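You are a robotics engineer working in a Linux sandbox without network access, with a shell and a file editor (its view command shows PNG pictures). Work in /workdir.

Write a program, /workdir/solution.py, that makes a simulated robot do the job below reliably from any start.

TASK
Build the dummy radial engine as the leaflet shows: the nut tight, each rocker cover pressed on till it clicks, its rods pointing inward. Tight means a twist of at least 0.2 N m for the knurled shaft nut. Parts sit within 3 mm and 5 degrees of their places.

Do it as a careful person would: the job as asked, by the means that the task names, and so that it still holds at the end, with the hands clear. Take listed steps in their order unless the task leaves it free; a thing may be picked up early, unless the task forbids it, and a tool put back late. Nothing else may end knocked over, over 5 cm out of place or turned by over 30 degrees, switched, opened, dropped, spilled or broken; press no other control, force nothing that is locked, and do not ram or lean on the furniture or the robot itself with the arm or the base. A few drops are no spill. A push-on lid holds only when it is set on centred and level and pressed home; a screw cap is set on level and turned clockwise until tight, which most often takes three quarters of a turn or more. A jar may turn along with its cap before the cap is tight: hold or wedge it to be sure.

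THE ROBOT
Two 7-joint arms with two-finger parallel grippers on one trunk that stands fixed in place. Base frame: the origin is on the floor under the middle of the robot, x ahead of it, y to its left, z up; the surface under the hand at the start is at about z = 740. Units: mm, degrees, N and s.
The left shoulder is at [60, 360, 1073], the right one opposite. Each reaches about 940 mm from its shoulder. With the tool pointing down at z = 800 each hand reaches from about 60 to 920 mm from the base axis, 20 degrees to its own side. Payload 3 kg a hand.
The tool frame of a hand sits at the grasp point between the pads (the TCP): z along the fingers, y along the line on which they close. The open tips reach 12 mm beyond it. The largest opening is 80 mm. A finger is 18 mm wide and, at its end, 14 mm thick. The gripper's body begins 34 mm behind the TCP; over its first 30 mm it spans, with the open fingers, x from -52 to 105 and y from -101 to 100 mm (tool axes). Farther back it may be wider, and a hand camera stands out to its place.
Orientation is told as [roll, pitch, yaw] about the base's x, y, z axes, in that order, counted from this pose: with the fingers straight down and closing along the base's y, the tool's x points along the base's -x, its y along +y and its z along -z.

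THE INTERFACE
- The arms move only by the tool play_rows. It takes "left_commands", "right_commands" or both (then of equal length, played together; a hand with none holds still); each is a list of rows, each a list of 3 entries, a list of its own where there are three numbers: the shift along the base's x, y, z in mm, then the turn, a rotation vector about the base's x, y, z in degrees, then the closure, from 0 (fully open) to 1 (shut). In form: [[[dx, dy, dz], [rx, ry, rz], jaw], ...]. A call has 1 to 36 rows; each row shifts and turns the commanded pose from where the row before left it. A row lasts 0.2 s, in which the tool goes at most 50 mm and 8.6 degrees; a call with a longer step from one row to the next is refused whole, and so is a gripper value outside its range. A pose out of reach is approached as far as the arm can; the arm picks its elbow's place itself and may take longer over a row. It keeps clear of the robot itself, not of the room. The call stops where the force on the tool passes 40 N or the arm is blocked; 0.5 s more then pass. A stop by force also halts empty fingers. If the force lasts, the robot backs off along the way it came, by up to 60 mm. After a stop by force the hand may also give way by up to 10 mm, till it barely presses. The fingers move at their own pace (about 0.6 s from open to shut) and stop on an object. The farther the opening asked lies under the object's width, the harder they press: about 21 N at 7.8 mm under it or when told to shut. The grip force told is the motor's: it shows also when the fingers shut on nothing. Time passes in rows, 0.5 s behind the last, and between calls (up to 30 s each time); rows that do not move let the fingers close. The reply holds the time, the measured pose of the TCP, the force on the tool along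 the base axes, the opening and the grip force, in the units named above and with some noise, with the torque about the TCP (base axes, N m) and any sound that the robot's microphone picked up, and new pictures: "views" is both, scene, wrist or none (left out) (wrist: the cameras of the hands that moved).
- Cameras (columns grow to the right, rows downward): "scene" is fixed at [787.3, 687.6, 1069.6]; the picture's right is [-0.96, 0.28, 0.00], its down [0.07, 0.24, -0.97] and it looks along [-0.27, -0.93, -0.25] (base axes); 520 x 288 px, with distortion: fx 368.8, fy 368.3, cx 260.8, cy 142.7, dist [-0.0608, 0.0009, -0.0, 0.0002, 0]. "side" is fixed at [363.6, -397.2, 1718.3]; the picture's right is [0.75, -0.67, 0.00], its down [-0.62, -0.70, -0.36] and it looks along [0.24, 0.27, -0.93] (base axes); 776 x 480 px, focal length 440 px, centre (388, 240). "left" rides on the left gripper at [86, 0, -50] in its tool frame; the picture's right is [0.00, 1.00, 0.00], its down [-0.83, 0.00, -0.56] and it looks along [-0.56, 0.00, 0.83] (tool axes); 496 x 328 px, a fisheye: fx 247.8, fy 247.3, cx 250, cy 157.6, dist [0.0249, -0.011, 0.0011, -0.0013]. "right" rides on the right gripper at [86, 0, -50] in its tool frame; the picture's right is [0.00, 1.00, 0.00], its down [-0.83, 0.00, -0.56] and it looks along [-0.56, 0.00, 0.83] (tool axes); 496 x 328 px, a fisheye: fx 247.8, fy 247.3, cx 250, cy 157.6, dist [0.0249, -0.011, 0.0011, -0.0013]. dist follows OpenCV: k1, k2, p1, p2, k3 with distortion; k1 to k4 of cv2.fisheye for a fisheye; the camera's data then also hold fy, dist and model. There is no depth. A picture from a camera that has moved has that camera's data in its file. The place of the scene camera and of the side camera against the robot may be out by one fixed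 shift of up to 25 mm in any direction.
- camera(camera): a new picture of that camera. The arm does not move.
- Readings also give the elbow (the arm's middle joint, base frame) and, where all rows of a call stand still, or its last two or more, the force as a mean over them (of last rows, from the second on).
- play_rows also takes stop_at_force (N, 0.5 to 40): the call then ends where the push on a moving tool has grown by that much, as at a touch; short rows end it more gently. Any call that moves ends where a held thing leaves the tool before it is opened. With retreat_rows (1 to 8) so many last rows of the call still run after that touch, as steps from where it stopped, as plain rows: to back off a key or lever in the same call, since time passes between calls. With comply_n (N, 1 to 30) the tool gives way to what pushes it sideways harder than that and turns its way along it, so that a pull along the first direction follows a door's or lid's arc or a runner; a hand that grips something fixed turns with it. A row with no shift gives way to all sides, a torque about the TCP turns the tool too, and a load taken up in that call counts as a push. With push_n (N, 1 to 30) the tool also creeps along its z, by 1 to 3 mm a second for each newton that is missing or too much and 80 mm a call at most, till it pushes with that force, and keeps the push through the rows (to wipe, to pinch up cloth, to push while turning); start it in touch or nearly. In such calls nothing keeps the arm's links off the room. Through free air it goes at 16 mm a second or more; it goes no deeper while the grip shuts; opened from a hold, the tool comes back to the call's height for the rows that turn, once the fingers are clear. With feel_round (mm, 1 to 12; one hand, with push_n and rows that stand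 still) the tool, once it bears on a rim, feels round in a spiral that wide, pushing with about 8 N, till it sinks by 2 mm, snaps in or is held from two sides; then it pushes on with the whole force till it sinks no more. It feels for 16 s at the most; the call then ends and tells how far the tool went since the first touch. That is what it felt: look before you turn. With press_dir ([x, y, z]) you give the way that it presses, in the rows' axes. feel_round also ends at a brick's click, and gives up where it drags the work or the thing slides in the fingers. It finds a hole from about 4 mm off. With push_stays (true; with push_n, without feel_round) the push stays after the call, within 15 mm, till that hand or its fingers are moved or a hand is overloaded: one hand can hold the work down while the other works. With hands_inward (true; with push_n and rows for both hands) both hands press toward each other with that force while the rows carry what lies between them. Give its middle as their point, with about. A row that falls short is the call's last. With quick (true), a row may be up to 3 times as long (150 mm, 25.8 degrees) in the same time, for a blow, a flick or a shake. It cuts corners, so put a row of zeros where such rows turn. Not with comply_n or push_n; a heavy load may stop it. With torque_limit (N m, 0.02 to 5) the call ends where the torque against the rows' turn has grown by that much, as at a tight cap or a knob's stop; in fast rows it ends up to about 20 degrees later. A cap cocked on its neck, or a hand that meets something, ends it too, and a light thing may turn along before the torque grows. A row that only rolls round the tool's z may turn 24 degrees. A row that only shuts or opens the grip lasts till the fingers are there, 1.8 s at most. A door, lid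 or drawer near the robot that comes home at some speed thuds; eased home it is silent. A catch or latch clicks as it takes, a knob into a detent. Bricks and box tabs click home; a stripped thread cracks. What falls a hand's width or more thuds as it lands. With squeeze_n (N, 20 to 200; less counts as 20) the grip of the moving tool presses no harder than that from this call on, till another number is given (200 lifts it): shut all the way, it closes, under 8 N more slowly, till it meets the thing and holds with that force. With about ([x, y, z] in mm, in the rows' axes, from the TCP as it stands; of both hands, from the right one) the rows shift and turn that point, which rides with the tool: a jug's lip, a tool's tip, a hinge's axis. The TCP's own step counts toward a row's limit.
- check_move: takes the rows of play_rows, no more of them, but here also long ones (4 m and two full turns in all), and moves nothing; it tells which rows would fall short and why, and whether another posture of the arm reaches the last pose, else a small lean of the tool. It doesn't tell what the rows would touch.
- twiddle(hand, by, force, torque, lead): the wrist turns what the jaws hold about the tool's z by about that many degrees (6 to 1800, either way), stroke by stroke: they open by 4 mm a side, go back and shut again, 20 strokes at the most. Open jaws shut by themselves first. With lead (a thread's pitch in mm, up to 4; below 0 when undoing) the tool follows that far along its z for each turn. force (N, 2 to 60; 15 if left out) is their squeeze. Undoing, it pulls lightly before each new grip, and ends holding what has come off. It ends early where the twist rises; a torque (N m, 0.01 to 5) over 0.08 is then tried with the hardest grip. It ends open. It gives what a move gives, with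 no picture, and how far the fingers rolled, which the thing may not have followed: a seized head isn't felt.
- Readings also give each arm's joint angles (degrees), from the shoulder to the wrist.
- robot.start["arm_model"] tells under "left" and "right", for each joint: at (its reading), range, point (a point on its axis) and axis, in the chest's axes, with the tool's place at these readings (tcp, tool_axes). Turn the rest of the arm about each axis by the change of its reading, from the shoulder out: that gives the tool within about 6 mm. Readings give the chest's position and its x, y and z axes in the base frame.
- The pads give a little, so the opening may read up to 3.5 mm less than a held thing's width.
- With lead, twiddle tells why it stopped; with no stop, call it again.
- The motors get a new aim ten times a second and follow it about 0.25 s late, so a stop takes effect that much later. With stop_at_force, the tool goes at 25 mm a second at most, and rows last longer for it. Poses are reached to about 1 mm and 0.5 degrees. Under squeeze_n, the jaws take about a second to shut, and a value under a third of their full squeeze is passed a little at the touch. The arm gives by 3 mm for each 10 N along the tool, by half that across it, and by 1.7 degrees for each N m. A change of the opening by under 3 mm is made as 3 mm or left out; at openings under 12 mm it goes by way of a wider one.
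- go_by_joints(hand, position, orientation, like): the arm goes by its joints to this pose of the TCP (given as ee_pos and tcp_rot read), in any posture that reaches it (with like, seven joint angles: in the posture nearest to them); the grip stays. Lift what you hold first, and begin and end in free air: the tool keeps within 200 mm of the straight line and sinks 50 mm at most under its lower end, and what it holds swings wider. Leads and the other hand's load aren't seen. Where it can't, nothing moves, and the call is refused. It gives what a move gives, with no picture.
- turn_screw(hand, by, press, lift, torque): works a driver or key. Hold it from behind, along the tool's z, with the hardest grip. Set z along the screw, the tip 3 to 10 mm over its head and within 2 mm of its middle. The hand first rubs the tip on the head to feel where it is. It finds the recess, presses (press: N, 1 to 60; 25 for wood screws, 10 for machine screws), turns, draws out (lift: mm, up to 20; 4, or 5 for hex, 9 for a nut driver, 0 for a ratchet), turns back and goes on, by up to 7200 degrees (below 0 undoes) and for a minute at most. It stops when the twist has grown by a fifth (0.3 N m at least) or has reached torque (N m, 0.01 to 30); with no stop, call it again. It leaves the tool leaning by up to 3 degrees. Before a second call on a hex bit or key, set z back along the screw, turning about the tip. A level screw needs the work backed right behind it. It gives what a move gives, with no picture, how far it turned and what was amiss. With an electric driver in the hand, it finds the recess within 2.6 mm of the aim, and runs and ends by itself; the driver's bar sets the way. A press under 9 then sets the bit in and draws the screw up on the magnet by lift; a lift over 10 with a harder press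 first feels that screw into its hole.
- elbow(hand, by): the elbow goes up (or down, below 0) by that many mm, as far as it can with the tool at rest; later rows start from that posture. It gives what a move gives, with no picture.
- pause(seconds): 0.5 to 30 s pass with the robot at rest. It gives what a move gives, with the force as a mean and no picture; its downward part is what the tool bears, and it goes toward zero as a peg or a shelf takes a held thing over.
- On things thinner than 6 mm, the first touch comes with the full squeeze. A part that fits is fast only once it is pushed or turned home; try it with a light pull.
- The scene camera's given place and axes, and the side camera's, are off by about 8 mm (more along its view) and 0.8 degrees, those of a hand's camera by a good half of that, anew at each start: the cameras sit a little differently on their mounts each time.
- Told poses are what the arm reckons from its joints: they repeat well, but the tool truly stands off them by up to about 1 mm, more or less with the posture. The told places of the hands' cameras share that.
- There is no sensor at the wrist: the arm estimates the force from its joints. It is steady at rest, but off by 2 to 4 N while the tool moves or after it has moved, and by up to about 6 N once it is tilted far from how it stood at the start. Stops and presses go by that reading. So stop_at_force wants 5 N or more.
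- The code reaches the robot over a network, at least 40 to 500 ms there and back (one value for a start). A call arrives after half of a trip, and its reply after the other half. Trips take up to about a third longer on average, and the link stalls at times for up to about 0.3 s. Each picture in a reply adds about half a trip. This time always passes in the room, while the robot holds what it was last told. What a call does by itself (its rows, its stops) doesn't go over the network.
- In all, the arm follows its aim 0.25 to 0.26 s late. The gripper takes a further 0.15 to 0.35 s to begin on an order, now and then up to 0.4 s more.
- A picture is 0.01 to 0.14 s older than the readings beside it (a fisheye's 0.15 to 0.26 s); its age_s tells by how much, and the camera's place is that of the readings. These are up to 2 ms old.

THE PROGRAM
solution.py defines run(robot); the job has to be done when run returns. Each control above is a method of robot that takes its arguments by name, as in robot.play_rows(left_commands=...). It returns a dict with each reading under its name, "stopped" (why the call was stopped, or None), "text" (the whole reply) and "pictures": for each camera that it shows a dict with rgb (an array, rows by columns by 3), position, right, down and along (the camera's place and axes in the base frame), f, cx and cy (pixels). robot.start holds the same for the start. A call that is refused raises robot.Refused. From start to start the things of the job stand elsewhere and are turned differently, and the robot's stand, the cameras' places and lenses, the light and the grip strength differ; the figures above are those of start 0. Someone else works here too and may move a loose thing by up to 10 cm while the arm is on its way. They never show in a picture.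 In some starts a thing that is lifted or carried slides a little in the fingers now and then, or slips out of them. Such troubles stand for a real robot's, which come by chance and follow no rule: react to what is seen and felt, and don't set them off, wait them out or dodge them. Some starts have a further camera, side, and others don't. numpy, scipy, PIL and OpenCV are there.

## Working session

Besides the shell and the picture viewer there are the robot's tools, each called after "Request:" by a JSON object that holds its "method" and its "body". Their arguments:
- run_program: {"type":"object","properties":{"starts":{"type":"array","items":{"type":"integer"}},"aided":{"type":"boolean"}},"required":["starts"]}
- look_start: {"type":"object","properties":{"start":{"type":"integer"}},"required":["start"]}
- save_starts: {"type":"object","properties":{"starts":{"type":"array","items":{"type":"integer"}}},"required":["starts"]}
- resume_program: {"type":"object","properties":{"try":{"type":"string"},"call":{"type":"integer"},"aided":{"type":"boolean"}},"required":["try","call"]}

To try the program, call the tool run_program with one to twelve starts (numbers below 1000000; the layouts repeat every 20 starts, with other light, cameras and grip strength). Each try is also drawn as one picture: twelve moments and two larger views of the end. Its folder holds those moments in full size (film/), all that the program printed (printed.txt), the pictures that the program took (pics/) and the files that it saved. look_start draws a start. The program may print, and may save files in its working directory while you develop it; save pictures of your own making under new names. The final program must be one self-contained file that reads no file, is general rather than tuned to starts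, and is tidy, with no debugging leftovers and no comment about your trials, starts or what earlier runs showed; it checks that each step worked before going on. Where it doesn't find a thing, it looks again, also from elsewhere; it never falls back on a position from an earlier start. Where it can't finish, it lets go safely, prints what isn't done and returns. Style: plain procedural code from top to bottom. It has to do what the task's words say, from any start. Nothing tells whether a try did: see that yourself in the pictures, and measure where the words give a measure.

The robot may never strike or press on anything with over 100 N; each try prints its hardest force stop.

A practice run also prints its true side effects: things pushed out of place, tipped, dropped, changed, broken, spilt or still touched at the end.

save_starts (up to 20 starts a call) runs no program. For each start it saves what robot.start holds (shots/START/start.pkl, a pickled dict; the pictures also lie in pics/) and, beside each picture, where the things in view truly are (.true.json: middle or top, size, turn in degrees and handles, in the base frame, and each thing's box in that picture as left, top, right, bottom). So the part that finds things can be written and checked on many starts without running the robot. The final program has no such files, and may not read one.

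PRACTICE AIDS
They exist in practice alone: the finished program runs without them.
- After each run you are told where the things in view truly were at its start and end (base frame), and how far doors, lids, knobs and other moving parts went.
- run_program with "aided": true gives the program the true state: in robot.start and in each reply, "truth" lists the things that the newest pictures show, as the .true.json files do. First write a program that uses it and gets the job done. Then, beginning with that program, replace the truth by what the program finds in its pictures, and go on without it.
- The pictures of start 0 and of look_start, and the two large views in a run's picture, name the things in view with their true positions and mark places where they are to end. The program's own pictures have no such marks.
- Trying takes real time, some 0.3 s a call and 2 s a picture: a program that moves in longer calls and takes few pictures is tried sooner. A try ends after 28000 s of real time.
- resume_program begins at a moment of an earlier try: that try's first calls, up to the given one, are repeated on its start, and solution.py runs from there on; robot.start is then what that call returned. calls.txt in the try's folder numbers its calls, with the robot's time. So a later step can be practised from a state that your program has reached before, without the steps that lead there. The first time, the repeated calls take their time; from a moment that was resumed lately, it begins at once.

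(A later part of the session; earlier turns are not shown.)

```bash
cd /workdir && cat src/a2.py src/b.py
```

```text
# Finding a part that has fallen

def evidence(view, part, known):
    """Per pixel: 1 where it has the part's colour, -1 where it hasn't, 0 where a known thing may have given it."""
    mask = cv2.morphologyEx(colours(view)[part.colour].astype(np.uint8), cv2.MORPH_OPEN, disc(5))
    unexplained = view.free.copy()
    for points in known:
        blank_out(view, points, unexplained)
    return np.where(mask, unexplained, -view.free)


def likely_spots(views, part, known, corners, step):
    """Yields the places in this box where the views agree that the part's colour fills the space, the surest first."""
    axes = [np.arange(low, high, step) for low, high in zip(*corners)]
    points, votes, total, count = lattice(*axes), 0.0, 1e-9, 0.0
    for view in views:
        uv, weight = project(view, points), np.maximum(np.linalg.norm(points - view.camera[:3, 3], axis=1), 180) ** -2
        seen = sample(view.free, uv)
        votes, total, count = votes + weight * sample(evidence(view, part, known), uv), total + weight * seen, count + seen
    solid = np.clip(votes / total - 0.1, 0, 1) * (count > 1.5)
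    score = gaussian_filter(solid.reshape([len(axis) for axis in axes]), 7 / step, mode="constant").ravel()
    score *= np.exp((TABLE - points[:, 2]) / 80)
    radius = np.linalg.norm(part.core - part.core.mean(0), axis=1).max() + 8
    while score.max() > 0.05:
        spot = peak = points[score.argmax()]
        for _ in range(5):
            spot = np.average(points, axis=0, weights=solid ** 2 * (np.linalg.norm(points - spot, axis=1) < radius) + 1e-12)
        score[np.linalg.norm(points[:, None] - [spot, peak], axis=2).min(1) < radius] = 0
        yield spot


def rank(views, part, places, step, outlines):
    """The poses, each shifted by up to three steps, in the order of their agreement with the views; no two alike."""
    shifts, middle = lattice(*[step * np.arange(-3, 4)] * 3), apply(places[0], part.core.mean(0))
    moves = [(project(view, middle + shifts) - project(view, middle))[:, None].astype(np.float32) for view in views]
    hazes, scored = [cv2.GaussianBlur(view.grain, (0, 0), 0.55 * step) for view in views], []
    for place in places:
        score = -0.1 * np.maximum(TABLE - step - apply(place, part.cloud)[:, 2].min() - shifts[:, 2], 0)
        for view, move, haze in zip(views, moves, hazes):
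            eye = apply(inv(place), view.camera[:3, 3]) - part.middle
            key = tuple(np.round(5 * eye / np.linalg.norm(eye)))
            if key not in outlines:
                keep = outline(part, eye + part.middle)
                keep = keep[np.searchsorted(np.cumsum(part.weight[keep]), np.arange(0.5, 64) / 64 * part.weight[keep].sum())]
                outlines[key] = np.vstack([part.point[keep], part.point[keep] + 0.1 * part.tangent[keep], part.core])
            uv = project(view, apply(place, outlines[key])).astype(np.float32)
            along = uv[64:128] - uv[:64]
            expected = -doubled(along / np.maximum(np.linalg.norm(along, axis=1, keepdims=True), 0.05)).ravel() / 64
            score += sample(haze, uv[:64] + move).reshape(len(shifts), -1) @ expected + 0.15 * sample(view.body, uv[128:] + move).mean(1)
        scored.append((score.max(), pose(*shifts[score.argmax()]) @ place))
    kept, marks = [], np.array([(-30, 0, 0), (0, 0, 30), (0, 0, 0)])[not part.keyed:]
    for _, place in sorted(scored, key=lambda entry: -entry[0]):
        if len(kept) < 25 * step and all(np.abs(apply(place, marks) - other).max() > 3 * step for _, other in kept):
            kept.append((place, apply(place, marks)))
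    return [place for place, _ in kept]


def find_fallen(views, part, known, spot):
    """The pose of a part that lies any way up near this spot, and the fit's quality."""
    centre, outlines, axes = pose(*part.core.mean(0)), {}, np.array([1, 1, 1, 1, 1, part.keyed])
    for view in views:
        view.body = evidence(view, part, known)
    places = [pose(*spot, yaw) @ pose(pitch=pitch) @ pose(yaw=spin - yaw) @ inv(centre)
              for pitch in range(0, 91 if part in (RING, NUT) else 181, 15)
              for yaw in np.linspace(0, 360, int(24 * np.sin(np.radians(pitch))) + 2)[1:]
              for spin in range(0, 360, 15 if part.keyed else 360)]
    places = rank(views, part, places, 3.5, outlines)
    for step, lean in ((1.8, 7), (1, 3)):
        leans = [centre @ nudge([0, 0, 0, *turn]) @ inv(centre)
                 for turn in np.unique(lattice(*[(-lean, 0, lean)] * 3) * axes[3:], axis=0)]
        places = rank(views, part, [place @ turn for place in places for turn in leans], step, outlines)
    fits, slack = [], axes * (2, 2, 2, 4, 4, 4)
    for place in places:
        place = refine(views, part, place, place, slack)[0]
        fits.append((place, np.mean([refine([view], part, place, place, slack / 4)[1] for view in views])))
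    return max(fits, key=lambda found: found[1])
# Keeping clear

def obstacles(job, besides=None):
    """Points on everything that is known to stand on the bench."""
    things = [(item.part, item.place) for item in job.loose if item is not besides]
    things += [] if job.plate is None else [(job.engine, job.plate)]
    return np.vstack([job.leaflet, job.clutter] + [apply(place, thing.cloud) for thing, place in things])


def corners_of(boxes):
    return np.array([box(*bounds) for bounds in boxes])


def gap(points, tool, boxes):
    """The least distance between these points and these boxes, which ride with the hand."""
    near = apply(inv(tool), points[np.abs(points - apply(tool, (0, 0, 100)))[:, :2].max(1) < 180])[:, None]
    return np.linalg.norm(np.maximum(np.maximum(boxes[:, ::2] - near, near - boxes[:, 1::2]), 0), axis=-1).min(initial=50)


def clearance(job, points, tool, opening):
    """The least gap between the hand and these points, the wall and the table."""
    boxes = hand_boxes(opening)
    corners = apply(tool, corners_of(boxes))
    return min(gap(points, tool, boxes), corners[..., 1].min() - job.wall, corners[2:, :, 2].min() - TABLE)


# Moving an arm

def make_arm(robot, hand):
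    joints = robot.start["arm_model"][hand]
    chest = pose(*robot.start["chest position"])
    tool = pose(*joints["tcp"])
    tool[:3, :3] = np.transpose(joints["tool_axes"]) * [-1, 1, -1]
    arm = Record(robot=robot, hand=hand, side=1 if hand == "left" else -1, rest=np.array(joints["at"]),
                 pivots=apply(chest, joints["point"]), axes=np.array(joints["axis"]), rest_tool=chest @ tool,
                 limits=np.transpose(joints["range"]), mount=np.eye(4), jaw=0.0, clicks=0, load=None, parked=False,
                 calibrated=False, barred=[])
    take_readings(arm, robot.start)
    arm.aim = arm.tool
    return arm


def take_readings(arm, reply):
    roll, pitch, yaw = reply[arm.hand + "_tcp_rot"]
    arm.tool = pose(*reply[arm.hand + "_ee_pos"], yaw, pitch, roll)
    arm.angles = np.array(reply[arm.hand + "_joint angles"])
    arm.opening = reply[arm.hand + "_opening"]
    arm.push, arm.twist = reply[arm.hand + "_force"][2], reply[arm.hand + "_wrist_torque"][2]
    arm.clicks += "snap" in reply["text"]
    arm.stopped, arm.picture = reply["stopped"], (reply.get("pictures") or {}).get(arm.hand)
    if arm.stopped:
        arm.aim = arm.tool


def forward(arm, angles):
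    """The hand's pose at these joint angles, and a point on each joint's axis with that axis."""
    link, pivots, axes = np.eye(4), [], []
    for pivot, axis, turn in zip(arm.pivots, arm.axes, angles - arm.rest):
        pivots.append(apply(link, pivot))
        axes.append(link[:3, :3] @ axis)
        joint = nudge([0, 0, 0, *axis * turn])
        joint[:3, 3] = pivot - joint[:3, :3] @ pivot
        link = link @ joint
    return link @ arm.rest_tool, np.array(pivots), np.array(axes)


def solve(arm, goal, guess):
    """The joint angles for this pose near the guessed ones, with the third joint left as it is; or None."""
    angles, free = np.array(guess, float), [0, 1, 3, 4, 5, 6]
    for _ in range(14):
        tool, pivots, axes = forward(arm, angles)
        error = between(tool, goal)
        if np.abs(error).max() < 0.5:
            return angles
        rates = np.hstack([np.radians(np.cross(axes, tool[:3, 3] - pivots)), axes])[free].T
        step = np.linalg.lstsq(rates, error, rcond=None)[0]
        angles[free] += step * min(1, 35 / np.abs(step).max())
    return None


def comfortable(job, arm, angles):
    """Whether this posture keeps off the joints' limits, the wall, the bench and the other arm's parking place."""
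    if angles is None or (np.minimum(angles - arm.limits[0], arm.limits[1] - angles) < [10, 10, 10, 5, 10, 10, 10]).any():
        return False
    _, pivots, axes = forward(arm, angles)
    elbow_reach = 111 * abs(axes[3, 1]) + 60 * np.sqrt(1 - min(axes[3, 1] ** 2, 1))
    limb = np.linspace(pivots[3], pivots[5:], 6).reshape(-1, 3)
    other = np.add(PARKING[-arm.side], np.linspace(0, (0, 0, 280), 6))
    return (angles[3] > 40 and min(pivots[3, 1] - elbow_reach, pivots[5, 1] - 60) > job.wall + 10
            and pivots[5, 2] > TABLE + 160 and np.linalg.norm(limb[:, None] - other, axis=-1).min() > 200)


def staging(job, goal, height=CRUISE, off_wall=140):
    """The pose above goal, at least this high and this far from the wall, at which a swing begins or ends."""
    x, y, z = goal[:3, 3]
    if z < CRUISE:
        x = min(max(x, 420), job.leaflet_foot - 25)
    return pose(x, max(y, job.wall + off_wall), max(z, height)) @ pose(*-goal[:3, 3]) @ goal


def posture(job, arm, goal):
    """Joint angles at the staging pose from which the arm gets to goal without flipping its wrist, or None."""
    stage, reach = staging(job, goal), goal[:2, 3] - arm.pivots[0, :2]
    if np.hypot(*reach) > 850 or any(alike(stage, barred, 15) for barred in arm.barred):
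        return None
    heading = -arm.side * np.degrees(np.arctan2(reach[1], reach[0]))
    wrist = (heading + arm.side * np.degrees(np.arctan2(-goal[0, 1], goal[1, 1])) + 225) % 360 - 225
    for swing in (0, 25, -25, 50, -50):
        angles = solve(arm, goal, [heading - swing, 20, swing, 125, 0, 35, wrist])
        if angles is None and np.hypot(*reach) > 600:
            return None
        staged = solve(arm, stage, angles) if comfortable(job, arm, angles) else None
        if comfortable(job, arm, staged) and (abs(staged[4] - angles[4]) < 50
                                              or abs(staged[5] * np.sin(np.radians(staged[4]))) < 4):
            return staged
    return None


def rows_through(arm, goals, pace, turn_pace=8.0):
    rows = []
    for goal in goals:
        step = between(arm.aim, goal)
        count = int(max(np.linalg.norm(step[:3]) / pace, np.linalg.norm(step[3:]) / turn_pace)) + 1
        rows += [[(step[:3] / count).tolist(), (step[3:] / count).tolist(), arm.jaw]] * count
        arm.aim = goal
    return rows


def play(arm, rows, views="none", **options):
    take_readings(arm, arm.robot.play_rows(**{arm.hand + "_commands": rows}, views=views, **options))
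    if arm.load and arm.opening < arm.load.opening - 8:
        part, arm.load = arm.load.part, None
        raise Mishap(f"the {part.name} slipped out of the fingers")


def still(arm, count):
    return [[[0, 0, 0], [0, 0, 0], arm.jaw]] * count


def move(arm, *goals, pace=35.0, settle=0, **options):
    """Goes through these poses in straight lines at pace mm a row; tells whether it got there without a stop."""
    arm.parked = False
    play(arm, rows_through(arm, goals, pace) + still(arm, settle), **options)
    return not arm.stopped


def set_opening(arm, opening, **options):
    arm.jaw = 1 - opening / 80
    play(arm, still(arm, 2), **options)


def look(arm, goal):
    """Goes to goal and takes a picture at rest."""
    if not move(arm, goal, settle=3, views="wrist"):
        raise Mishap(f"the {arm.hand} arm was stopped on its way")
    if apart(arm.tool, goal) > 2:
        arm.aim = arm.tool
    return make_view(arm.picture, arm.hand, arm.tool, arm.opening, arm.mount)


def go_by_joints(arm, goal, angles):
    """Tells whether the arm found a way to this pose and posture."""
    try:
        reply = arm.robot.go_by_joints(hand=arm.hand, position=goal[:3, 3].tolist(), like=angles.tolist(),
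                                       orientation=Rotation.from_matrix(goal[:3, :3]).as_euler("xyz", True).tolist())
    except arm.robot.Refused:
        return False
    arm.aim, arm.parked = goal, False
    take_readings(arm, reply)
    if arm.stopped:
        play(arm, still(arm, 1))
        raise Mishap(f"the {arm.hand} arm was stopped on its way")
    return True


def swing_ends(job, arm, goal, angles):
    """The lowest staging poses between which the hand swings clear; a load is carried low, so as not to fall far."""
    points, boxes = obstacles(job), hand_boxes(80)
    if arm.load:
        load = apply(arm.load.held, arm.load.part.cloud)
        boxes = np.vstack([hand_boxes(arm.opening), np.c_[load.min(0), load.max(0)].ravel()])
    for off_wall, height in lattice((140, 200, 260), np.arange(TABLE + 65 if arm.load else CRUISE, CRUISE + 61, 10)):
        start, stage = staging(job, arm.aim, height, off_wall), staging(job, goal, height, off_wall)
        first, last = solve(arm, start, arm.angles), solve(arm, stage, angles)
        if first is None or not comfortable(job, arm, last):
            continue
        swing = np.array([forward(arm, posed)[0] for posed in np.linspace(first, last, 40)])
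        _, side, low = np.min([apply(tool, corners_of(boxes)).min((0, 1)) for tool in swing], axis=0)
        level = [np.linspace(above, at_height(end, above[2, 3]), 5) for end, above in ((arm.aim, start), (goal, stage))]
        if (side > job.wall + 12 and low > TABLE + 42
                and all(gap(points, tool, boxes) > 12 for tool in np.vstack([swing] + level))):
            return start, stage
    return staging(job, arm.aim, CRUISE + 60, 200), staging(job, goal, CRUISE + 60, 200)


def swing_to(job, arm, goal):
    """Takes the hand up and by its joints to a staging pose of goal, if need be by way of higher, upright poses."""
    angles = posture(job, arm, goal)
    if angles is None:
        raise Mishap(f"the {arm.hand} arm does not reach a place")
    start, stage = swing_ends(job, arm, goal, angles)
    if apart(arm.aim, start) > 1 and not move(arm, at_height(arm.aim, start[2, 3]), start):
        raise Mishap(f"the {arm.hand} arm was stopped on its way up")
    if not go_by_joints(arm, stage, angles):
        for end, like in ((start, arm.angles), (stage, angles)):
            go_by_joints(arm, pose(*end[:2, 3], max(end[2, 3], CRUISE) + 50, yaw_of(end)), like)
        if not go_by_joints(arm, stage, angles):
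            arm.barred.append(staging(job, goal))
            raise Mishap(f"the {arm.hand} arm found no way")


def park(job, arm):
    if not arm.parked:
        swing_to(job, arm, pose(*PARKING[arm.side]))
        arm.parked = True


def travel(job, arm, goal):
    """Clears the other arm out of the way and brings this one above goal."""
    for other in job.arms:
        if other is not arm:
            park(job, other)
    swing_to(job, arm, goal)
```

```bash
cd /workdir && cat src/c.py src/f.py
```

```text
# Choosing how to take a part

LEANS = np.array([pose(pitch=pitch) for pitch in range(-70, 87, 2)])


def open_seats(job, part):
    return [seat for seat in part.seats if not any(other is part and apart(seat, at) < 10 for other, at in job.mounted)]


def missing(job, part):
    """How many parts of this kind are neither mounted nor known to lie anywhere."""
    return len(open_seats(job, part)) - sum(item.part is part for item in job.loose)


def next_part(job):
    return next((part for part in KIT if open_seats(job, part)), None)


def set_mounted(job, mounted):
    job.mounted, job.engine = mounted, joined([(PLATE, np.eye(4))] + mounted)


def on_engine(job, item):
    return np.hypot(*(centre_of(item) - job.plate[:3, 3])[:2]) < 105


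def effort(job, arm, points, tool, way, least_room=3.5):
    """How awkward it is for this arm to stand at tool with its fingers open; infinite where it can't."""
    room = clearance(job, points, tool, way.opening)
    if room < least_room or posture(job, arm, tool) is None:
        return np.inf
    failed = sum(alike(tool, grasp, 8) for grasp in job.failed_grasps)
    return way.cost + max(12 - room, 0) + np.hypot(*(tool[:2, 3] - arm.pivots[0, :2])) / 150 + 20 * failed


def turned(part, place):
    """The poses that mean the same for this part."""
    return [place] if part.keyed else [place @ pose(yaw=yaw) for yaw in range(0, 360, 15)]


def release_pose(part, tool):
    """Over the shaft the palm stays above it, and the part slides the rest of the way by itself."""
    return tool if part.keyed else at_height(tool, max(tool[2, 3], TABLE + SHAFT_TOP + 4 - PALM))


def cheapest(options):
    """The first entry of the (cost, ...) tuples with the least finite cost, or None."""
    return min((option for option in options if option[0] < np.inf), key=lambda option: option[0], default=None)


def ways_to_seat(job, part, seat):
    """(cost, arm, hold, the part's pose on the plate) for each way to bring a part to this seat."""
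    points = obstacles(job)
    ways = [cheapest((effort(job, arm, points, release_pose(part, job.plate @ at @ way.grasp), way, 1.5), arm, way, at)
                     for at in turned(part, seat)) for arm in job.arms for way in part.holds]
    return [way for way in ways if way]


def way_to_take(job, arm, item, way):
    """(cost, the item's pose as the hand takes it), or None."""
    points = obstacles(job, item)
    return cheapest((effort(job, arm, points, place @ way.grasp, way), place) for place in turned(item.part, item.place))


def plan_mounting(job, part, items):
    """The best way to bring one of these items straight to an open seat, the most awkward seat first; or None."""
    items, takes = [item for item in items if item.part is part and tilt_of(item.place) < 8], {}
    seats = [ways_to_seat(job, part, seat) for seat in open_seats(job, part)]
    for ways in sorted(seats, key=lambda ways: -min([99] + [way[0] for way in ways])):
        plans = []
        for cost, arm, way, at in ways:
            for item in items:
                if (arm, item, way) not in takes:
                    takes[arm, item, way] = way_to_take(job, arm, item, way)
                take = takes[arm, item, way]
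                if take:
                    plans.append((cost + take[0] + 2 * arm.parked,
                                  Record(arm=arm, item=item, way=way, start=take[1], seat=at)))
        if plans:
            return cheapest(plans)[1]
    return None


def ways_to_release(part, held):
    """The costs and the hand's poses over the table for the leans at which it may let go; an upright part costs least."""
    up = LEANS[:, 2, :3].T
    hand, load = corners_of(hand_boxes(80)) @ up, (apply(held, part.cloud) @ up).min(0)
    height = np.max([0.5 - load, 1.5 - hand.min((0, 1)), 6 - hand[2:].min((0, 1))], axis=0)
    tilt = np.degrees(np.arccos(np.clip(held[:3, 2] @ up, -1, 1)))
    tools = LEANS.copy()
    tools[:, 2, 3] = TABLE + height
    return np.maximum(tilt - 20, 0) + 0.2 * tilt + 0.4 * (height + load), tools


def pinch(points):
    """Where the pads meet these points (hand's frame): the middle, the width, and how loosely (0 is best); or None."""
    outside = np.max([np.abs(points[:, 0]) - 5.5, -8.5 - points[:, 2], points[:, 2] - 3], axis=0)
    inner = points[outside < 0]
    if len(inner) < 6 or np.ptp(inner[:, 1]) < 10:
        return None
    low, high, faced = inner[:, 1].min(), inner[:, 1].max(), points[outside < 3.5, 1]
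    one, other = inner[inner[:, 1] < low + 0.7, ::2], inner[inner[:, 1] > high - 0.7, ::2]
    skew = np.linalg.norm(np.max([one.min(0) - other.max(0), other.min(0) - one.max(0), [0, 0]], axis=0)) / (high - low)
    taper = (np.ptp(points[outside < 6, 1]) - high + low) / 12
    return ((faced.min() + faced.max()) / 2, np.ptp(faced), skew + taper) if skew < 0.5 and taper < 0.7 else None


def other_holds(item):
    """The ways to take this item as it lies, with the fingers closing level, the best first."""
    part, own, ways = item.part, apply(item.place, item.part.cloud), []
    centre = apply(item.place, part.core.mean(0))
    lowest = max(apply(item.place, part.core)[:, 2].min() - 4, TABLE + 2)
    for pitch, aside, rise in lattice((-20, -10, 0, 20, 40), (-14, -6, 0, 6, 14), (0, 3.5, 7, 14)):
        lean = hold(aside, lowest + rise, 0, 0, pitch)
        for yaw in range(0, 360, 10):
            tool = pose(*centre[:2], 0, yaw) @ lean.grasp
            met = pinch(apply(inv(tool), own))
            if met:
                tool, width = tool @ pose(y=met[0]), met[1]
                slant = 45 - abs(np.degrees(np.arccos(tool[:3, 1] @ item.place[:3, 0] * 0.9999)) % 90 - 45)
                cost = lean.cost + abs(aside) / 3 + rise / 2 + 30 * met[2] + width / 5 + part.keyed * max(slant - 5, 0) / 2
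                if tilt_of(item.place) > 8:
                    cost += ways_to_release(part, inv(tool) @ item.place)[0].min()
                ways += [Record(grasp=inv(item.place) @ tool, width=width, opening=min(width + spare, 80), cost=cost + extra)
                         for spare, extra in ((SPARE_OPENING, 0), (7, 3)) if width < 76]
    return sorted(ways, key=lambda way: way.cost)


def plan_fetching(job, items):
    """The best way to take one of these items in any hold, so as to lay it down better; or None."""
    least, best = np.inf, None
    for item in items:
        points, own = obstacles(job, item), apply(item.place, item.part.cloud)
        for way in other_holds(item):
            tool = item.place @ way.grasp
            room = gap(own, tool, hand_boxes(way.opening)) if way.cost + 2 < least else 0
            for arm in job.arms if room > 1.8 else ():
                cost = effort(job, arm, points, tool, way, 2) + 6 * max(4.5 - room, 0)
                if cost < least:
                    least, best = cost, Record(arm=arm, item=item, way=way, start=item.place, seat=None)
    return best


def plan_dragging(job, items):
    """The best way to set the shut fingertips on one of these items and draw it toward the open; or None."""
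    plans = []
    for item in items:
        points, centre = obstacles(job, item), apply(item.place, item.part.core.mean(0))
        plumb = centre + np.outer(np.arange(0, 60, 0.5), (0, 0, 1))
        depths = [(apply(inv(item.place), plumb) @ faces[:, :3].T + faces[:, 3]).max(1) for faces in item.part.solids]
        top, centre = plumb[np.min(depths, axis=0) < 0.5, 2].max(), centre[:2]
        away = centre - job.plate[:2, 3]
        away = away if np.hypot(*away) < 160 else job.mat.mean(0) - centre
        shift = pose(*18 * away / np.hypot(*away))
        for pitch, roll in ((0, 0), (20, 0), (-20, 0), (0, 25), (0, -25)):
            way = Record(opening=0, cost=2 * bool(pitch or roll))
            for yaw in range(0, 360, 15):
                tool = pose(*centre, top - 5, yaw, pitch, roll) @ pose(-9 * np.sign(pitch), 14 * np.sign(roll), 12)
                if clearance(job, points, shift @ tool, 0) > 0.5:
                    plans += [(effort(job, arm, points, tool, way, 0.5),
                               Record(arm=arm, item=item, way=None, start=tool, end=shift @ tool)) for arm in job.arms]
    best = cheapest(plans)


def free_place(job, arm):
    """The hand's pose for laying its load down on the mat, best so that the part can then go to an open seat.

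    A part that will topple is let go far from the table's edge, with the fingers pointing away from that.
    """
    load, points = arm.load, obstacles(job)
    onward = [option for seat in open_seats(job, load.part) for option in ways_to_seat(job, load.part, seat)]
    costs, releases = ways_to_release(load.part, load.held)
    topples = tilt_of(releases[costs.argmin()] @ load.held) > 25
    spots = lattice(np.arange(job.mat[0, 0] + 50 + 100 * topples, job.mat[1, 0] - 49, 25),
                    np.arange(job.wall + 150 + 80 * topples, job.mat[1, 1] - 49, 25))
    room = np.array([np.linalg.norm(points[:, :2] - spot, axis=1).min() for spot in spots])
    spots = spots[np.argsort(0.1 * np.linalg.norm(spots - (480, 0), axis=1) - np.minimum(room, 110))][:25]
    for release in releases[np.argsort(costs)[::5]]:
        fallback = None
        for spot in spots:
            near = points[np.linalg.norm(points[:, :2] - spot, axis=1) < 70, :2]
            for yaw in (0, 45, -45, 90, -90, 135, -135, 180)[::-1 if topples else 1]:
                tool = pose(*spot, 0, yaw) @ release
                item = Record(part=load.part, place=tool @ load.held)
                shadow = apply(item.place, load.part.cloud[::5])[:, None, :2]
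                if (np.linalg.norm(shadow - near, axis=-1).min(initial=99) > 12
                        and effort(job, arm, points, tool, load.way) < np.inf):
                    if tilt_of(item.place) > 8 or any(way_to_take(job, taker, item, way) for _, taker, way, _ in onward):
                        return tool
                    fallback = tool if fallback is None else fallback
        if fallback is not None:
            return fallback
    raise RuntimeError(f"there is no room to lay the {load.part.name} down")
# The job

def look_over(job):
    """Finds the engine and the loose parts anew, and measures the cameras' places if that is still to do."""
    views = read_room(job) if job.mat is None else survey_views(job)
    locate_engine(job, views)
    for arm in job.arms:
        if not arm.calibrated:
            calibrate(job, arm)
    doubtful = locate_parts(job, views)
    for arm in job.arms:
        if arm.load:
            lay_down(job, arm)
    if job.begun and any(missing(job, part) for part in KIT):
        views += inspect_seats(job, next_part(job))
    for part in KIT:
        hunt(job, part, views, [centre_of(item) for item in doubtful if item.part is part])


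def build(job):
    for part in KIT:
        for _ in range(3 * len(part.seats) + 5):
            if open_seats(job, part):
                mount_one(job, part)
        if open_seats(job, part):
            raise Mishap(f"a {part.name} would not go on")
        if part is NUT and not job.tight:
            tighten_nut(job)
    if job.unpressed:
        press_all_covers(job)


def work(job):
    """Builds on, with a fresh look after each mishap, till the job is done or several in a row bring no progress."""
    farthest = setbacks = 0
    while setbacks < MOST_SETBACKS:
        try:
            look_over(job)
            build(job)
            return
        except Mishap as mishap:
            print("Looking again:", mishap)
            setbacks = 1 if len(job.mounted) > farthest else setbacks + 1
            farthest = max(farthest, len(job.mounted))
    raise RuntimeError("too much went wrong")


def withdraw(job):
    """Puts down what a hand still holds and takes both hands clear."""
    for arm in sorted(job.arms, key=lambda arm: arm.parked):
        try:
            if arm.load:
                lay_down(job, arm)
        except (Mishap, RuntimeError) as trouble:
            print("While putting a part down:", trouble)
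        try:
            park(job, arm)
        except (Mishap, RuntimeError) as trouble:
            print("While taking a hand clear:", trouble)


def run(robot):
    job = Record(arms=[make_arm(robot, hand) for hand in HANDS], mat=None, plate=None, wall=-1000.0, leaflet_foot=1000.0,
                 leaflet=np.zeros((0, 3)), clutter=np.zeros((0, 3)), loose=[], failed_grasps=[], surveys=0, begun=False,
                 tight=False, unpressed=False)
    set_mounted(job, [])
    try:
        work(job)
    except (RuntimeError, robot.Refused) as trouble:
        print("Stopping:", trouble)
    withdraw(job)
    undone = [f"{len(open_seats(job, part))} x {part.name} not mounted" for part in KIT if open_seats(job, part)]
    undone += ["the nut is not tight"] * (not job.tight) + ["a rocker cover may not have clicked"] * job.unpressed
    print("Not done: " + "; ".join(undone) if undone else "The engine is built.")
```

```bash
cd /workdir && cat src/e.py; cat wrap.txt; cat mk.py; cat off.py; cat rp.py
```

```text
# Handling the parts

def pick(job, plan):
    """Closes the fingers on the part. Returns False, with its new place noted, where it no longer lies as planned."""
    arm, item, way, part = plan.arm, plan.item, plan.way, plan.item.part
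    standing, goal = tilt_of(plan.start) < 0.1, plan.start @ way.grasp
    travel(job, arm, goal)
    arm.jaw = 1 - way.opening / 80
    job.failed_grasps.append(goal)
    place, quality = fit_lying(look(arm, raised(goal, 75)), part, plan.start,
                               (10, 10, 0, 0, 0, 180) if standing else (3, 3, 0, 0, 0, 4))
    if quality < part.sure - 0.2 * (not standing):
        raise Mishap(f"a {part.name} is not where it was")
    item.place, goal = place, place @ way.grasp
    if abs(between(plan.start, place)[5]) > 8 or clearance(job, obstacles(job, item), goal, way.opening) < 1:
        return False
    job.begun = True
    job.loose.remove(item)
    if not (move(arm, raised(goal, 45)) and move(arm, goal, pace=4, stop_at_force=10)):
        raise Mishap(f"the hand met something on its way to a {part.name}")
    set_opening(arm, 0)
    if not (8 if part is COVER or plan.seat is None else way.width - 4.5) < arm.opening < way.width + 4:
        set_opening(arm, way.opening)
        raise Mishap(f"the fingers did not close well on a {part.name}")
    job.failed_grasps.pop()
    arm.load = Record(part=part, way=way, held=inv(way.grasp), opening=arm.opening)
    return True


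def let_go(arm):
    opening, arm.load = arm.load.way.opening, None
    set_opening(arm, opening)


def lay_down(job, arm):
    """Puts the load on a free place of the mat, as nearly upright as its hold allows."""
    part, held, goal = arm.load.part, arm.load.held, free_place(job, arm)
    travel(job, arm, goal)
    move(arm, at_height(goal, arm.aim[2, 3]), raised(goal, min(20, arm.aim[2, 3] - goal[2, 3])))
    move(arm, goal, pace=4, stop_at_force=8)
    let_go(arm)
    place = goal @ held
    if tilt_of(place) < 8:
        job.loose.append(Record(part=part, place=pose(*place[:2, 3], TABLE, yaw_of(place))))
    elif not seek(job, part, np.r_[apply(place, part.middle)[:2], TABLE + 12]):
        raise Mishap(f"a {part.name} is not where it was tipped")


def see_load(arm, view):
    """Measures how the part lies in the fingers, and leaves it out of later fits in the view."""
    load = arm.load
    start = view.tool @ load.held
    axes = [1, 0, 2, 4, 3, 5] if abs(load.held[0, 0]) < 0.7 else range(6)
    place, quality = fit(view, load.part, start, np.take((2.5, 1.5, 1, 0, 0, 0), axes), np.take((1, 1, 0.5, 0.3, 0.5, 0.5), axes))
    slid, better = fit(view, load.part, start, np.take((5, 2, 8, 0, 18, 0), axes), np.take((1.5, 1, 4, 1, 6, 1), axes))
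    if better > quality + 0.08 or (apart(start, place) > 2.5 and better > quality - 0.03):
        place, quality = slid, better
    load.held = inv(view.tool) @ place
    if quality < load.part.sure - 0.1:
        raise Mishap(f"the {load.part.name} does not lie well in the fingers")
    blank_out(view, apply(place, load.part.cloud), view.free)


def enter(arm, part, goal):
    """Lowers the part onto its pegs, stud, boss or shaft, circling a little if it rests on them."""
    deep, turns = raised(goal, part.entry - 7), np.radians(np.arange(0, 361, 30))
    move(arm, at_height(goal, arm.aim[2, 3]), raised(goal, min(part.entry + 28, arm.aim[2, 3] - goal[2, 3])), pace=25)
    move(arm, deep, pace=3, stop_at_force=20)
    if arm.tool[2, 3] - goal[2, 3] > part.entry + 12:
        raise Mishap(f"something is in the way of the {part.name}")
    for radius in (1.2, 2.2, None):
        if arm.tool[2, 3] - goal[2, 3] < (2.2 if part.keyed else part.entry - 2):
            return True
        if radius and arm.tool[2, 3] - goal[2, 3] < part.entry + 2.5:
            move(arm, *[pose(radius * np.cos(a), radius * np.sin(a)) @ deep @ pose(yaw=radius * np.sin(2 * a) * part.keyed)
                        for a in turns], deep, pace=2.5)
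    return False


def insert(job, arm, seat):
    """Brings the load to its seat and lets go of it there. Returns the seat's pose, or None if it won't go on."""
    load, part, clicks = arm.load, arm.load.part, arm.clicks
    travel(job, arm, job.plate @ seat @ inv(load.held))
    hover = raised(job.plate @ seat @ inv(load.held), part.entry + 18)
    hover = at_height(hover, max(hover[2, 3], arm.aim[2, 3]))
    for _ in range(3):
        view = look(arm, hover)
        see_load(arm, view)
        place = see_seat(job, view, part, seat)
        goal = place @ inv(load.held)
        rest = release_pose(part, raised(goal, -1))
        if tilt_of(load.held @ load.way.grasp) > 12 or clearance(job, obstacles(job), release_pose(part, goal), load.way.opening) < 0.5:
            break
        if enter(arm, part, goal):
            if part is COVER and arm.clicks == clicks:
                move(arm, raised(goal, -22 / STIFFNESS), pace=3)
                move(arm, raised(goal, -1))
            elif rest[2, 3] < arm.aim[2, 3] - 1:
                move(arm, rest, stop_at_force=10)
            let_go(arm)
            return place
        hover = raised(goal, part.entry + 25)
    return None


def press_cover(arm, place):
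    """Presses the cover with the shut fingertips till it clicks, and tells whether it did."""
    clicks = arm.clicks
    top = pose(*place[:2, 3], TABLE + COVER.seats[0][2, 3] + 24, yaw_of(place) + 90 * round(between(place, arm.aim)[5] / 90))
    arm.jaw = 1.0
    move(arm, at_height(top, arm.aim[2, 3]), settle=3)
    move(arm, raised(top, 10))
    move(arm, raised(top, -18 / STIFFNESS), pace=3)
    for _ in range(2):
        if arm.clicks == clicks and arm.push < 28:
            move(arm, raised(arm.aim, max(arm.push - 32, -15) / (1.5 * STIFFNESS)), pace=3)
    move(arm, raised(top, 30))
    return arm.clicks > clicks


def drag(job, plan):
    """Draws a part that the fingers can't get round a little way toward the open."""
    arm, item = plan.arm, plan.item
    travel(job, arm, plan.start)
    arm.jaw = 1.0
    job.failed_grasps.append(plan.start)
    job.loose.remove(item)
    if move(arm, at_height(plan.start, arm.aim[2, 3]), settle=2) and move(arm, raised(plan.start, 25)):
        move(arm, plan.start, pace=3, stop_at_force=6)
        level = max(arm.tool[2, 3] - 3.5, plan.start[2, 3] - 1)
        move(arm, at_height(plan.start, level), at_height(plan.end, level), pace=3)
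    if not seek(job, item.part, centre_of(item) + between(plan.start, plan.end)[:3]):
        raise Mishap(f"a {item.part.name} is not where it was drawn to")


def plan_step(job, part):
    """The next thing to move: what has fallen over or on the engine, else a part of this kind, else what is in its way."""
    items = ([item for item in job.loose if on_engine(job, item) or tilt_of(item.place) > 8]
             or [item for item in job.loose if item.part is part])
    neighbours = [other for other in job.loose if other not in items
                  and any(np.linalg.norm(centre_of(other) - centre_of(item)) < 70 for item in items)]
    plan = (plan_mounting(job, part, items) or plan_fetching(job, items) or plan_fetching(job, neighbours)
            or plan_dragging(job, items))
    if not plan:
        raise Mishap(f"no {part.name} can be taken")
    return plan


def mount_one(job, part):
    """Takes one step toward one more part of this kind on the engine."""
    plan = plan_step(job, part)
    if plan.way is None:
        drag(job, plan)
        return
    if not pick(job, plan):
        return
    arm, clicks = plan.arm, plan.arm.clicks
    seat = None if plan.seat is None else insert(job, arm, plan.seat)
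    if seat is None:
        lay_down(job, arm)
        return
    view = look(arm, raised(arm.tool, 45))
    seen = see_seated(view, part, seat)
    if seen is None:
        seen = see_seated(view, part, see_seat(job, view, part, plan.seat))
    if seen is not None:
        set_mounted(job, job.mounted + [(part, plan.seat)])
        if part is COVER and arm.clicks == clicks and not press_cover(arm, seen):
            job.unpressed = True
    elif not seek(job, part, apply(seat, part.core.mean(0))):
        raise Mishap(f"the {part.name} is not on its seat")


def press_all_covers(job):
    """Goes over every cover once more, since one of them may not have clicked."""
    for seat in COVER.seats:
        ways = ways_to_seat(job, COVER, seat)
        if not ways:
            raise RuntimeError("a rocker cover is out of reach")
        _, arm, way, _ = cheapest(ways)
        view = look_past_load(job, arm, raised(job.plate @ seat @ way.grasp, 60))
        press_cover(arm, see_seat(job, view, COVER, seat))
    job.unpressed = False


def feel_twist(arm, middle, step, limit=np.inf):
    """Turns the hand through a stroke's last 40 degrees in steps, or till the twist passes limit.

    Returns the twist and the opening after each step.
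    """
    twists, openings = [], []
    for yaw in range(-70 - step, -111, -step):
        move(arm, middle @ pose(yaw=yaw))
        twists.append(arm.twist)
        openings.append(arm.opening)
        if len(twists) > 2 and np.mean(twists[-3:]) > limit:
            break
    return twists, openings


def run_nut_down(arm, middle):
    """Turns the nut in long strokes till it is snug, then in short, slow ones till two of them measure it tight.

    Where the fingers keep skidding over the knurl, which shows in their opening, it is as tight as they can make it.
    """
    slow = middle @ pose(yaw=-70)
    play(arm, rows_through(arm, [slow], 35, 23))
    slack, snug, passes, skids = feel_twist(arm, middle, 4)[0], False, 0, 0
    for _ in range(24):
        back = [slow] if snug else [middle, middle @ pose(yaw=110)]
        arm.jaw = 0.45
        play(arm, still(arm, 1) + rows_through(arm, back, 35, 23))
        arm.jaw = 1.0
        play(arm, still(arm, 2) + rows_through(arm, [back[0], slow], 35, 23))
        twists, openings = feel_twist(arm, middle, 2 if snug else 8, np.mean(slack) + 2 * TIGHT)
        if min(openings) < 22:
            raise Mishap("the nut is not between the fingers")
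        twist = np.convolve(twists, np.ones(3) / 3, "valid").max() - np.mean(slack)
        firm, skidded = twist > TIGHT, np.ptp(openings) > 0.35
        passes, skids, snug = passes + (snug and firm), skids + (snug and skidded), firm or skidded
        slack += [] if snug else twists
        if passes == 2 or skids == 6:
            print(f"The nut took a twist of {twist:.2f} N m.")
            return
    raise Mishap("the nut does not come tight")


def tighten_nut(job):
    """Tightens the nut with the hand whose wrist has the most room to turn, and looks whether it has run down."""
    grip, options = TABLE + SHAFT_TOP + 0.5, []
    for arm in job.arms:
        for yaw in range(-180, 180, 10):
            angles = posture(job, arm, pose(*job.plate[:2, 3], grip, yaw))
            if angles is not None:
                options.append((abs(angles[6] - arm.limits[:, 6].mean()) + 10 * arm.parked, arm, yaw))
    if not options:
        raise RuntimeError("the nut is out of reach")
    _, arm, yaw = cheapest(options)
    view = look_past_load(job, arm, pose(*job.plate[:2, 3], grip + 45, yaw))
    middle = pose(*see_seat(job, view, NUT, NUT.seats[0])[:2, 3], grip, yaw)
    if not (move(arm, raised(middle, 25)) and move(arm, middle, stop_at_force=10)):
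        raise Mishap("the hand met something on its way to the nut")
    try:
        run_nut_down(arm, middle)
    finally:
        set_opening(arm, 80)
    view, down = look(arm, raised(arm.aim, 45)), pose(z=NUT_DOWN)
    set_mounted(job, [(part, down if part is NUT else seat) for part, seat in job.mounted])
    job.plate = fit(view, job.engine, job.plate, (7, 7, 0, 0, 0, SLOT / 2))[0]  # it may have turned along
    if see_seated(view, NUT, see_seat(job, view, NUT, down)) is None:
        raise Mishap("the nut has not run down")
    job.tight = True


_run = run


def run(robot):
    import os, pickle, sys, time, traceback
    np.set_printoptions(linewidth=250, suppress=True, precision=2)
    offline = type(robot).__name__ == "Taped"
    log = sys.stdout if offline else open("log.txt", "w", buffering=1)
    tape = open(os.devnull if offline else "tape.pkl", "wb")
    old = REPLAY_HERE
    G = globals()
    state = dict(n=0, quiet=0, job=None)

    def say(*a):
        print(*a, file=log)

    class Proxy:
        Refused = robot.Refused
        start = old[0][2] if old else robot.start

        def __getattr__(self, name):
            def call(**kw):
                state["n"] += 1
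                n = state["n"]
                try:
                    r = old[n][2] if n < len(old) else getattr(robot, name)(**kw)
                except robot.Refused as x:
                    say("REFUSED", name, kw.get("position"), kw.get("orientation"), x)
                    state["n"] -= 1
                    raise
                pickle.dump((name, kw, r), tape); tape.flush()
                h = kw.get("hand") or ("left" if "left_commands" in kw else "right")
                heard = [l for l in r["text"].split("\n") if l.startswith("heard")]
                say(f"#{n} {r['clock']} {h[0]}{'J' if name[0] == 'g' else len(kw.get(h + '_commands', []))}", r[h + "_ee_pos"], r[h + "_tcp_rot"], "op", r[h + "_opening"],
                    r[h + "_grasp_force"], "F", r[h + "_force"], "T", r[h + "_wrist_torque"][2], "PIC" if r.get("pictures") else "", "STOP " + r["stopped"] if r["stopped"] else "", *heard,
                    *([np.round(r[h + "_joint angles"]).astype(int).tolist()] if name[0] == "g" else []))
                return r
            return call
    pickle.dump(("start", {}, Proxy.start), tape)

    def patch(name, after, quiet=0):
        f = G[name]
        def g(*a, **k):
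            state["quiet"] += quiet
            try:
                r = f(*a, **k)
            finally:
                state["quiet"] -= quiet
            after(r, *a, **k)
            return r
        G[name] = g

    def on_fit(r, view, part, place, span, slack=None):
        if not state["quiet"]:
            say("   fit", getattr(part, "name", "engine"), "q %.2f" % r[1], between(np.eye(4), inv(place) @ r[0]), "at", r[0][:3, 3], "%.1f" % yaw_of(r[0]))
            if offline:
                robot.fits.append((state["n"], view, part, r[0], r[1], view.free.copy()))
    patch("fit", on_fit)
    patch("fit_lying", on_fit, 1)
    patch("see_seated", lambda r, view, part, place: say("   SEATED", part.name, r if r is None else between(np.eye(4), inv(place) @ r)))
    patch("find_fallen", lambda r, views, part, known, spot: (say("FALLEN", part.name, "q %.2f" % r[1], "spot", spot, "at", apply(r[0], part.core.mean(0)), Rotation.from_matrix(r[0][:3, :3]).as_euler("xyz", True).round(), "tilt %.0f" % tilt_of(r[0])), offline and robot.fits.append((state["n"], views[0], part, r[0], r[1], views[0].free))))
    patch("seek", lambda r, job, part, spot: say("SEEK", part.name, spot, r))
    patch("swing_ends", lambda r, job, arm, *a: arm.load and say("   carry", r[1][2, 3] - TABLE))
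    patch("free_place", lambda r, job, arm: say("FREE", r[:3, 3], Rotation.from_matrix(r[:3, :3]).as_euler("xyz", True).round(), "tilt %.0f" % tilt_of(r @ arm.load.held), "fall %.0f" % (apply(r @ arm.load.held, arm.load.part.cloud)[:, 2].min() - TABLE)))
    patch("find_parts", lambda r, *a: say("PARTS", [(i.part.name[:3], *i.place[:2, 3].round().astype(int).tolist(), round(yaw_of(i.place)), round(float(i.quality), 2), *([round(tilt_of(i.place))] if tilt_of(i.place) > 1 else [])) for i in r]), 1)
    patch("find_engine", lambda r, *a: say("ENGINE", r[0][:2, 3], round(yaw_of(r[0])), r[1]), 1)
    patch("fit_mount", lambda r, *a: say("MOUNT", between(np.eye(4), r[0]), r[1][:2, 3], round(yaw_of(r[1]), 1), "misfit %.2f" % r[2]))
    patch("read_room", lambda r, job: say("ROOM", job.mat.ravel(), job.wall, job.leaflet_foot, np.ptp(job.leaflet[job.leaflet[:, 2] == TABLE, 1]) if len(job.leaflet) else None, len(job.clutter)))
    def on_plan(r, job, part, *a):
        if r:
            say("PLAN", r.item.part.name, r.arm.hand, "hold", r.item.part.holds.index(r.way) if r.seat is not None else Rotation.from_matrix((r.start @ r.way.grasp)[:3, :3]).as_euler("xyz", True).round(), "cost %.0f w %.0f/%.0f" % (r.way.cost, r.way.width, r.way.opening), "tilt %.0f" % tilt_of(r.start), "from", r.start[:3, 3], round(yaw_of(r.start)),
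                "seat %d" % round(yaw_of(r.seat) / SLOT) if r.seat is not None else "RELAY")
    patch("plan_mounting", on_plan)
    patch("plan_fetching", on_plan)
    patch("plan_dragging", lambda r, *a: say("DRAG", r and (r.arm.hand, r.start[:3, 3], Rotation.from_matrix(r.start[:3, :3]).as_euler("xyz", True).round(), r.end[:3, 3])))
    patch("set_mounted", lambda r, job, m: (state.update(job=job), say("MOUNTED", len(m))))
    patch("enter", lambda r, arm, part, goal: say("ENTER", part.name, r, "height %.1f" % (arm.tool[2, 3] - goal[2, 3]), "err", between(goal, arm.tool)[[0, 1, 5]]))
    def shout(*a):
        say("SAY", *a)
        if not offline:
            sys.stdout.write(f"#{state['n']} " + " ".join(map(str, a)) + "\n")
    G["print"] = lambda *a, **k: __import__("builtins").print(*a, **k) if k else shout(*a)
    t = time.process_time()
    try:
        _run(Proxy())
    except Exception:
        if offline:
            raise
        shout(traceback.format_exc()[-600:])
    say("END cpu %.0f" % (time.process_time() - t))
"""mk.py [run_dir N] : dev solution (optionally replaying a tape up to call N); mk.py final: the plain program."""
import sys,off
src=open('main.py').read()
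if sys.argv[1:]==['final']: open('solution.py','w').write(src); sys.exit()
rep='[]'
if sys.argv[1:] and sys.argv[1].endswith('.txt'): src+='\n\n'+open(sys.argv.pop(1)).read()
if len(sys.argv)>2: rep=f'(lambda f: [pickle.load(f) for _ in range({int(sys.argv[2])+1})])(open("/workdir/runs/{sys.argv[1]}/tape.pkl", "rb"))'
open('solution.py','w').write(src+open('wrap.txt').read().replace('REPLAY_HERE',rep))
import sys,pickle,glob,time,numpy as np,cv2,importlib.util,os
src=''.join(open(f).read()+'\n\n' for f in sorted(glob.glob('/workdir/src/*.py')))
open('/workdir/main.py','w').write(src.rstrip()+'\n')
import main
from main import *
np.set_printoptions(linewidth=200,suppress=True,precision=2)
def toview(p,mount=np.eye(4)):
    r=p['rpy']; return make_view(p,p['cam'],pose(*p['ee'],r[2],r[1],r[0]),p['opening'],mount)
def survey_set(s):
    P=pickle.load(open(glob.glob(f'/workdir/runs/00[67]_start{s}/pics.pkl')[0],'rb'))
    tr=[p for p in P if p['truth']][-1]['truth']
    return [toview(p) for p in P if p['tag']=='first'],[toview(p) for p in P if p['tag']=='survey'],[p for p in P if p['truth']][0]['truth']
def rgb(view): return np.clip(view.soft-25,0,255)[:,:,::-1].astype(np.uint8)
def draw(view,part,place,size=300,half=None,text=''):
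    pts,n,w,_=seen_edges(view,part,place); uv=project(view,apply(place,pts))
    if len(uv)<2: return np.zeros((size,size,3),np.uint8)
    c=(uv.max(0)+uv.min(0))/2; h=half or (uv.max(0)-uv.min(0)).max()/2+8; s=size/2/h
    M=np.array([[-s,0,size/2+s*c[0]],[0,-s,size/2+s*c[1]]])
    im=cv2.warpAffine((255*(rgb(view)/255.)**0.7).astype(np.uint8),M,(size,size),flags=cv2.INTER_CUBIC)
    off,st=edge_offsets(view,uv,n,1.5)
    for q,o,t in zip(uv@M[:,:2].T+M[:,2],off,st):
        cv2.circle(im,(int(q[0]*8),int(q[1]*8)),6,(0,255,255) if t>0 and abs(o)<.9 else (255,0,255),-1,cv2.LINE_AA,3)
    if text: cv2.putText(im,text,(2,13),0,0.42,(0,0,0),3); cv2.putText(im,text,(2,13),0,0.42,(255,255,255),1)
    return im
def sheet(ims,out,cols=5):
    ims=list(ims)
    while len(ims)%cols: ims.append(np.zeros_like(ims[0]))
    cv2.imwrite(out,np.vstack([np.hstack(ims[i:i+cols]) for i in range(0,len(ims),cols)]))
def topimg(top):
    g=top[...,2]; return np.nan_to_num(np.clip(np.exp(np.dstack([g-top[...,1],g,g+top[...,0]])),0,255)).astype(np.uint8)
def cell(p): return int((p[1]+750)/CELL),int((p[0]-150)/CELL)
"""Offline replay of a tape with the current source (or the run's own with own=True)."""
from off import *
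import io,contextlib
class End(BaseException): pass
def tape(run):
    f=open(f'/workdir/runs/{run}/tape.pkl','rb'); T=[]
    while True:
        try: T.append(pickle.load(f))
        except Exception: return T
def replay(run,upto=10**6,own=False):
    T=tape(run)
    class Taped:
        offline=True; Refused=KeyError; start=T[0][2]; fits=[]; n=0
        def __getattr__(s,name):
            def call(**kw):
                if name=='go_by_joints' and s.n+1<len(T) and T[s.n+1][0]==name and np.abs(np.subtract(T[s.n+1][1]['position'],kw['position'])).max()>20: raise KeyError('refused')
                s.n+=1
                if s.n>=min(len(T),upto+1) or T[s.n][0]!=name: raise End()
                return T[s.n][2]
            return call
    src=open(f'/workdir/runs/{run}/solution.py').read().split('\n\n\n_run = run')[0]+'\n' if own else open('/workdir/main.py').read()
    G={'__name__':'x'}; exec(src+open('/workdir/wrap.txt').read().replace('REPLAY_HERE','[]'),G); r=Taped(); out=io.StringIO()
    with contextlib.redirect_stdout(out):
        try: G['run'](r)
        except End: pass
    r.log=out.getvalue(); r.G=G
    return r
def fitsheet(r,sel,out='v/m1.png',size=260,cols=6):
    ims=[]
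    for n,v,part,pl,q,free in r.fits:
        if sel(n,getattr(part,'name','engine'),q):
            v.free=free; ims.append(draw(v,part,pl,size,text=f"#{n} {getattr(part,'name','engine')[:3]} {q:.2f}"))
    sheet(ims,out,cols); print(len(ims))
def pics(run,ns,out='v/m1.png',cols=3):
    T=tape(run); ims=[]
    for n in ns:
        for p in T[n][2]['pictures'].values():
            im=(255*(p['rgb'][::-1,::-1,::-1]/255.)**0.8).astype(np.uint8).copy(); cv2.putText(im,str(n),(5,18),0,0.6,(255,255,255),2); ims.append(im)
    sheet(ims,out,cols)
```

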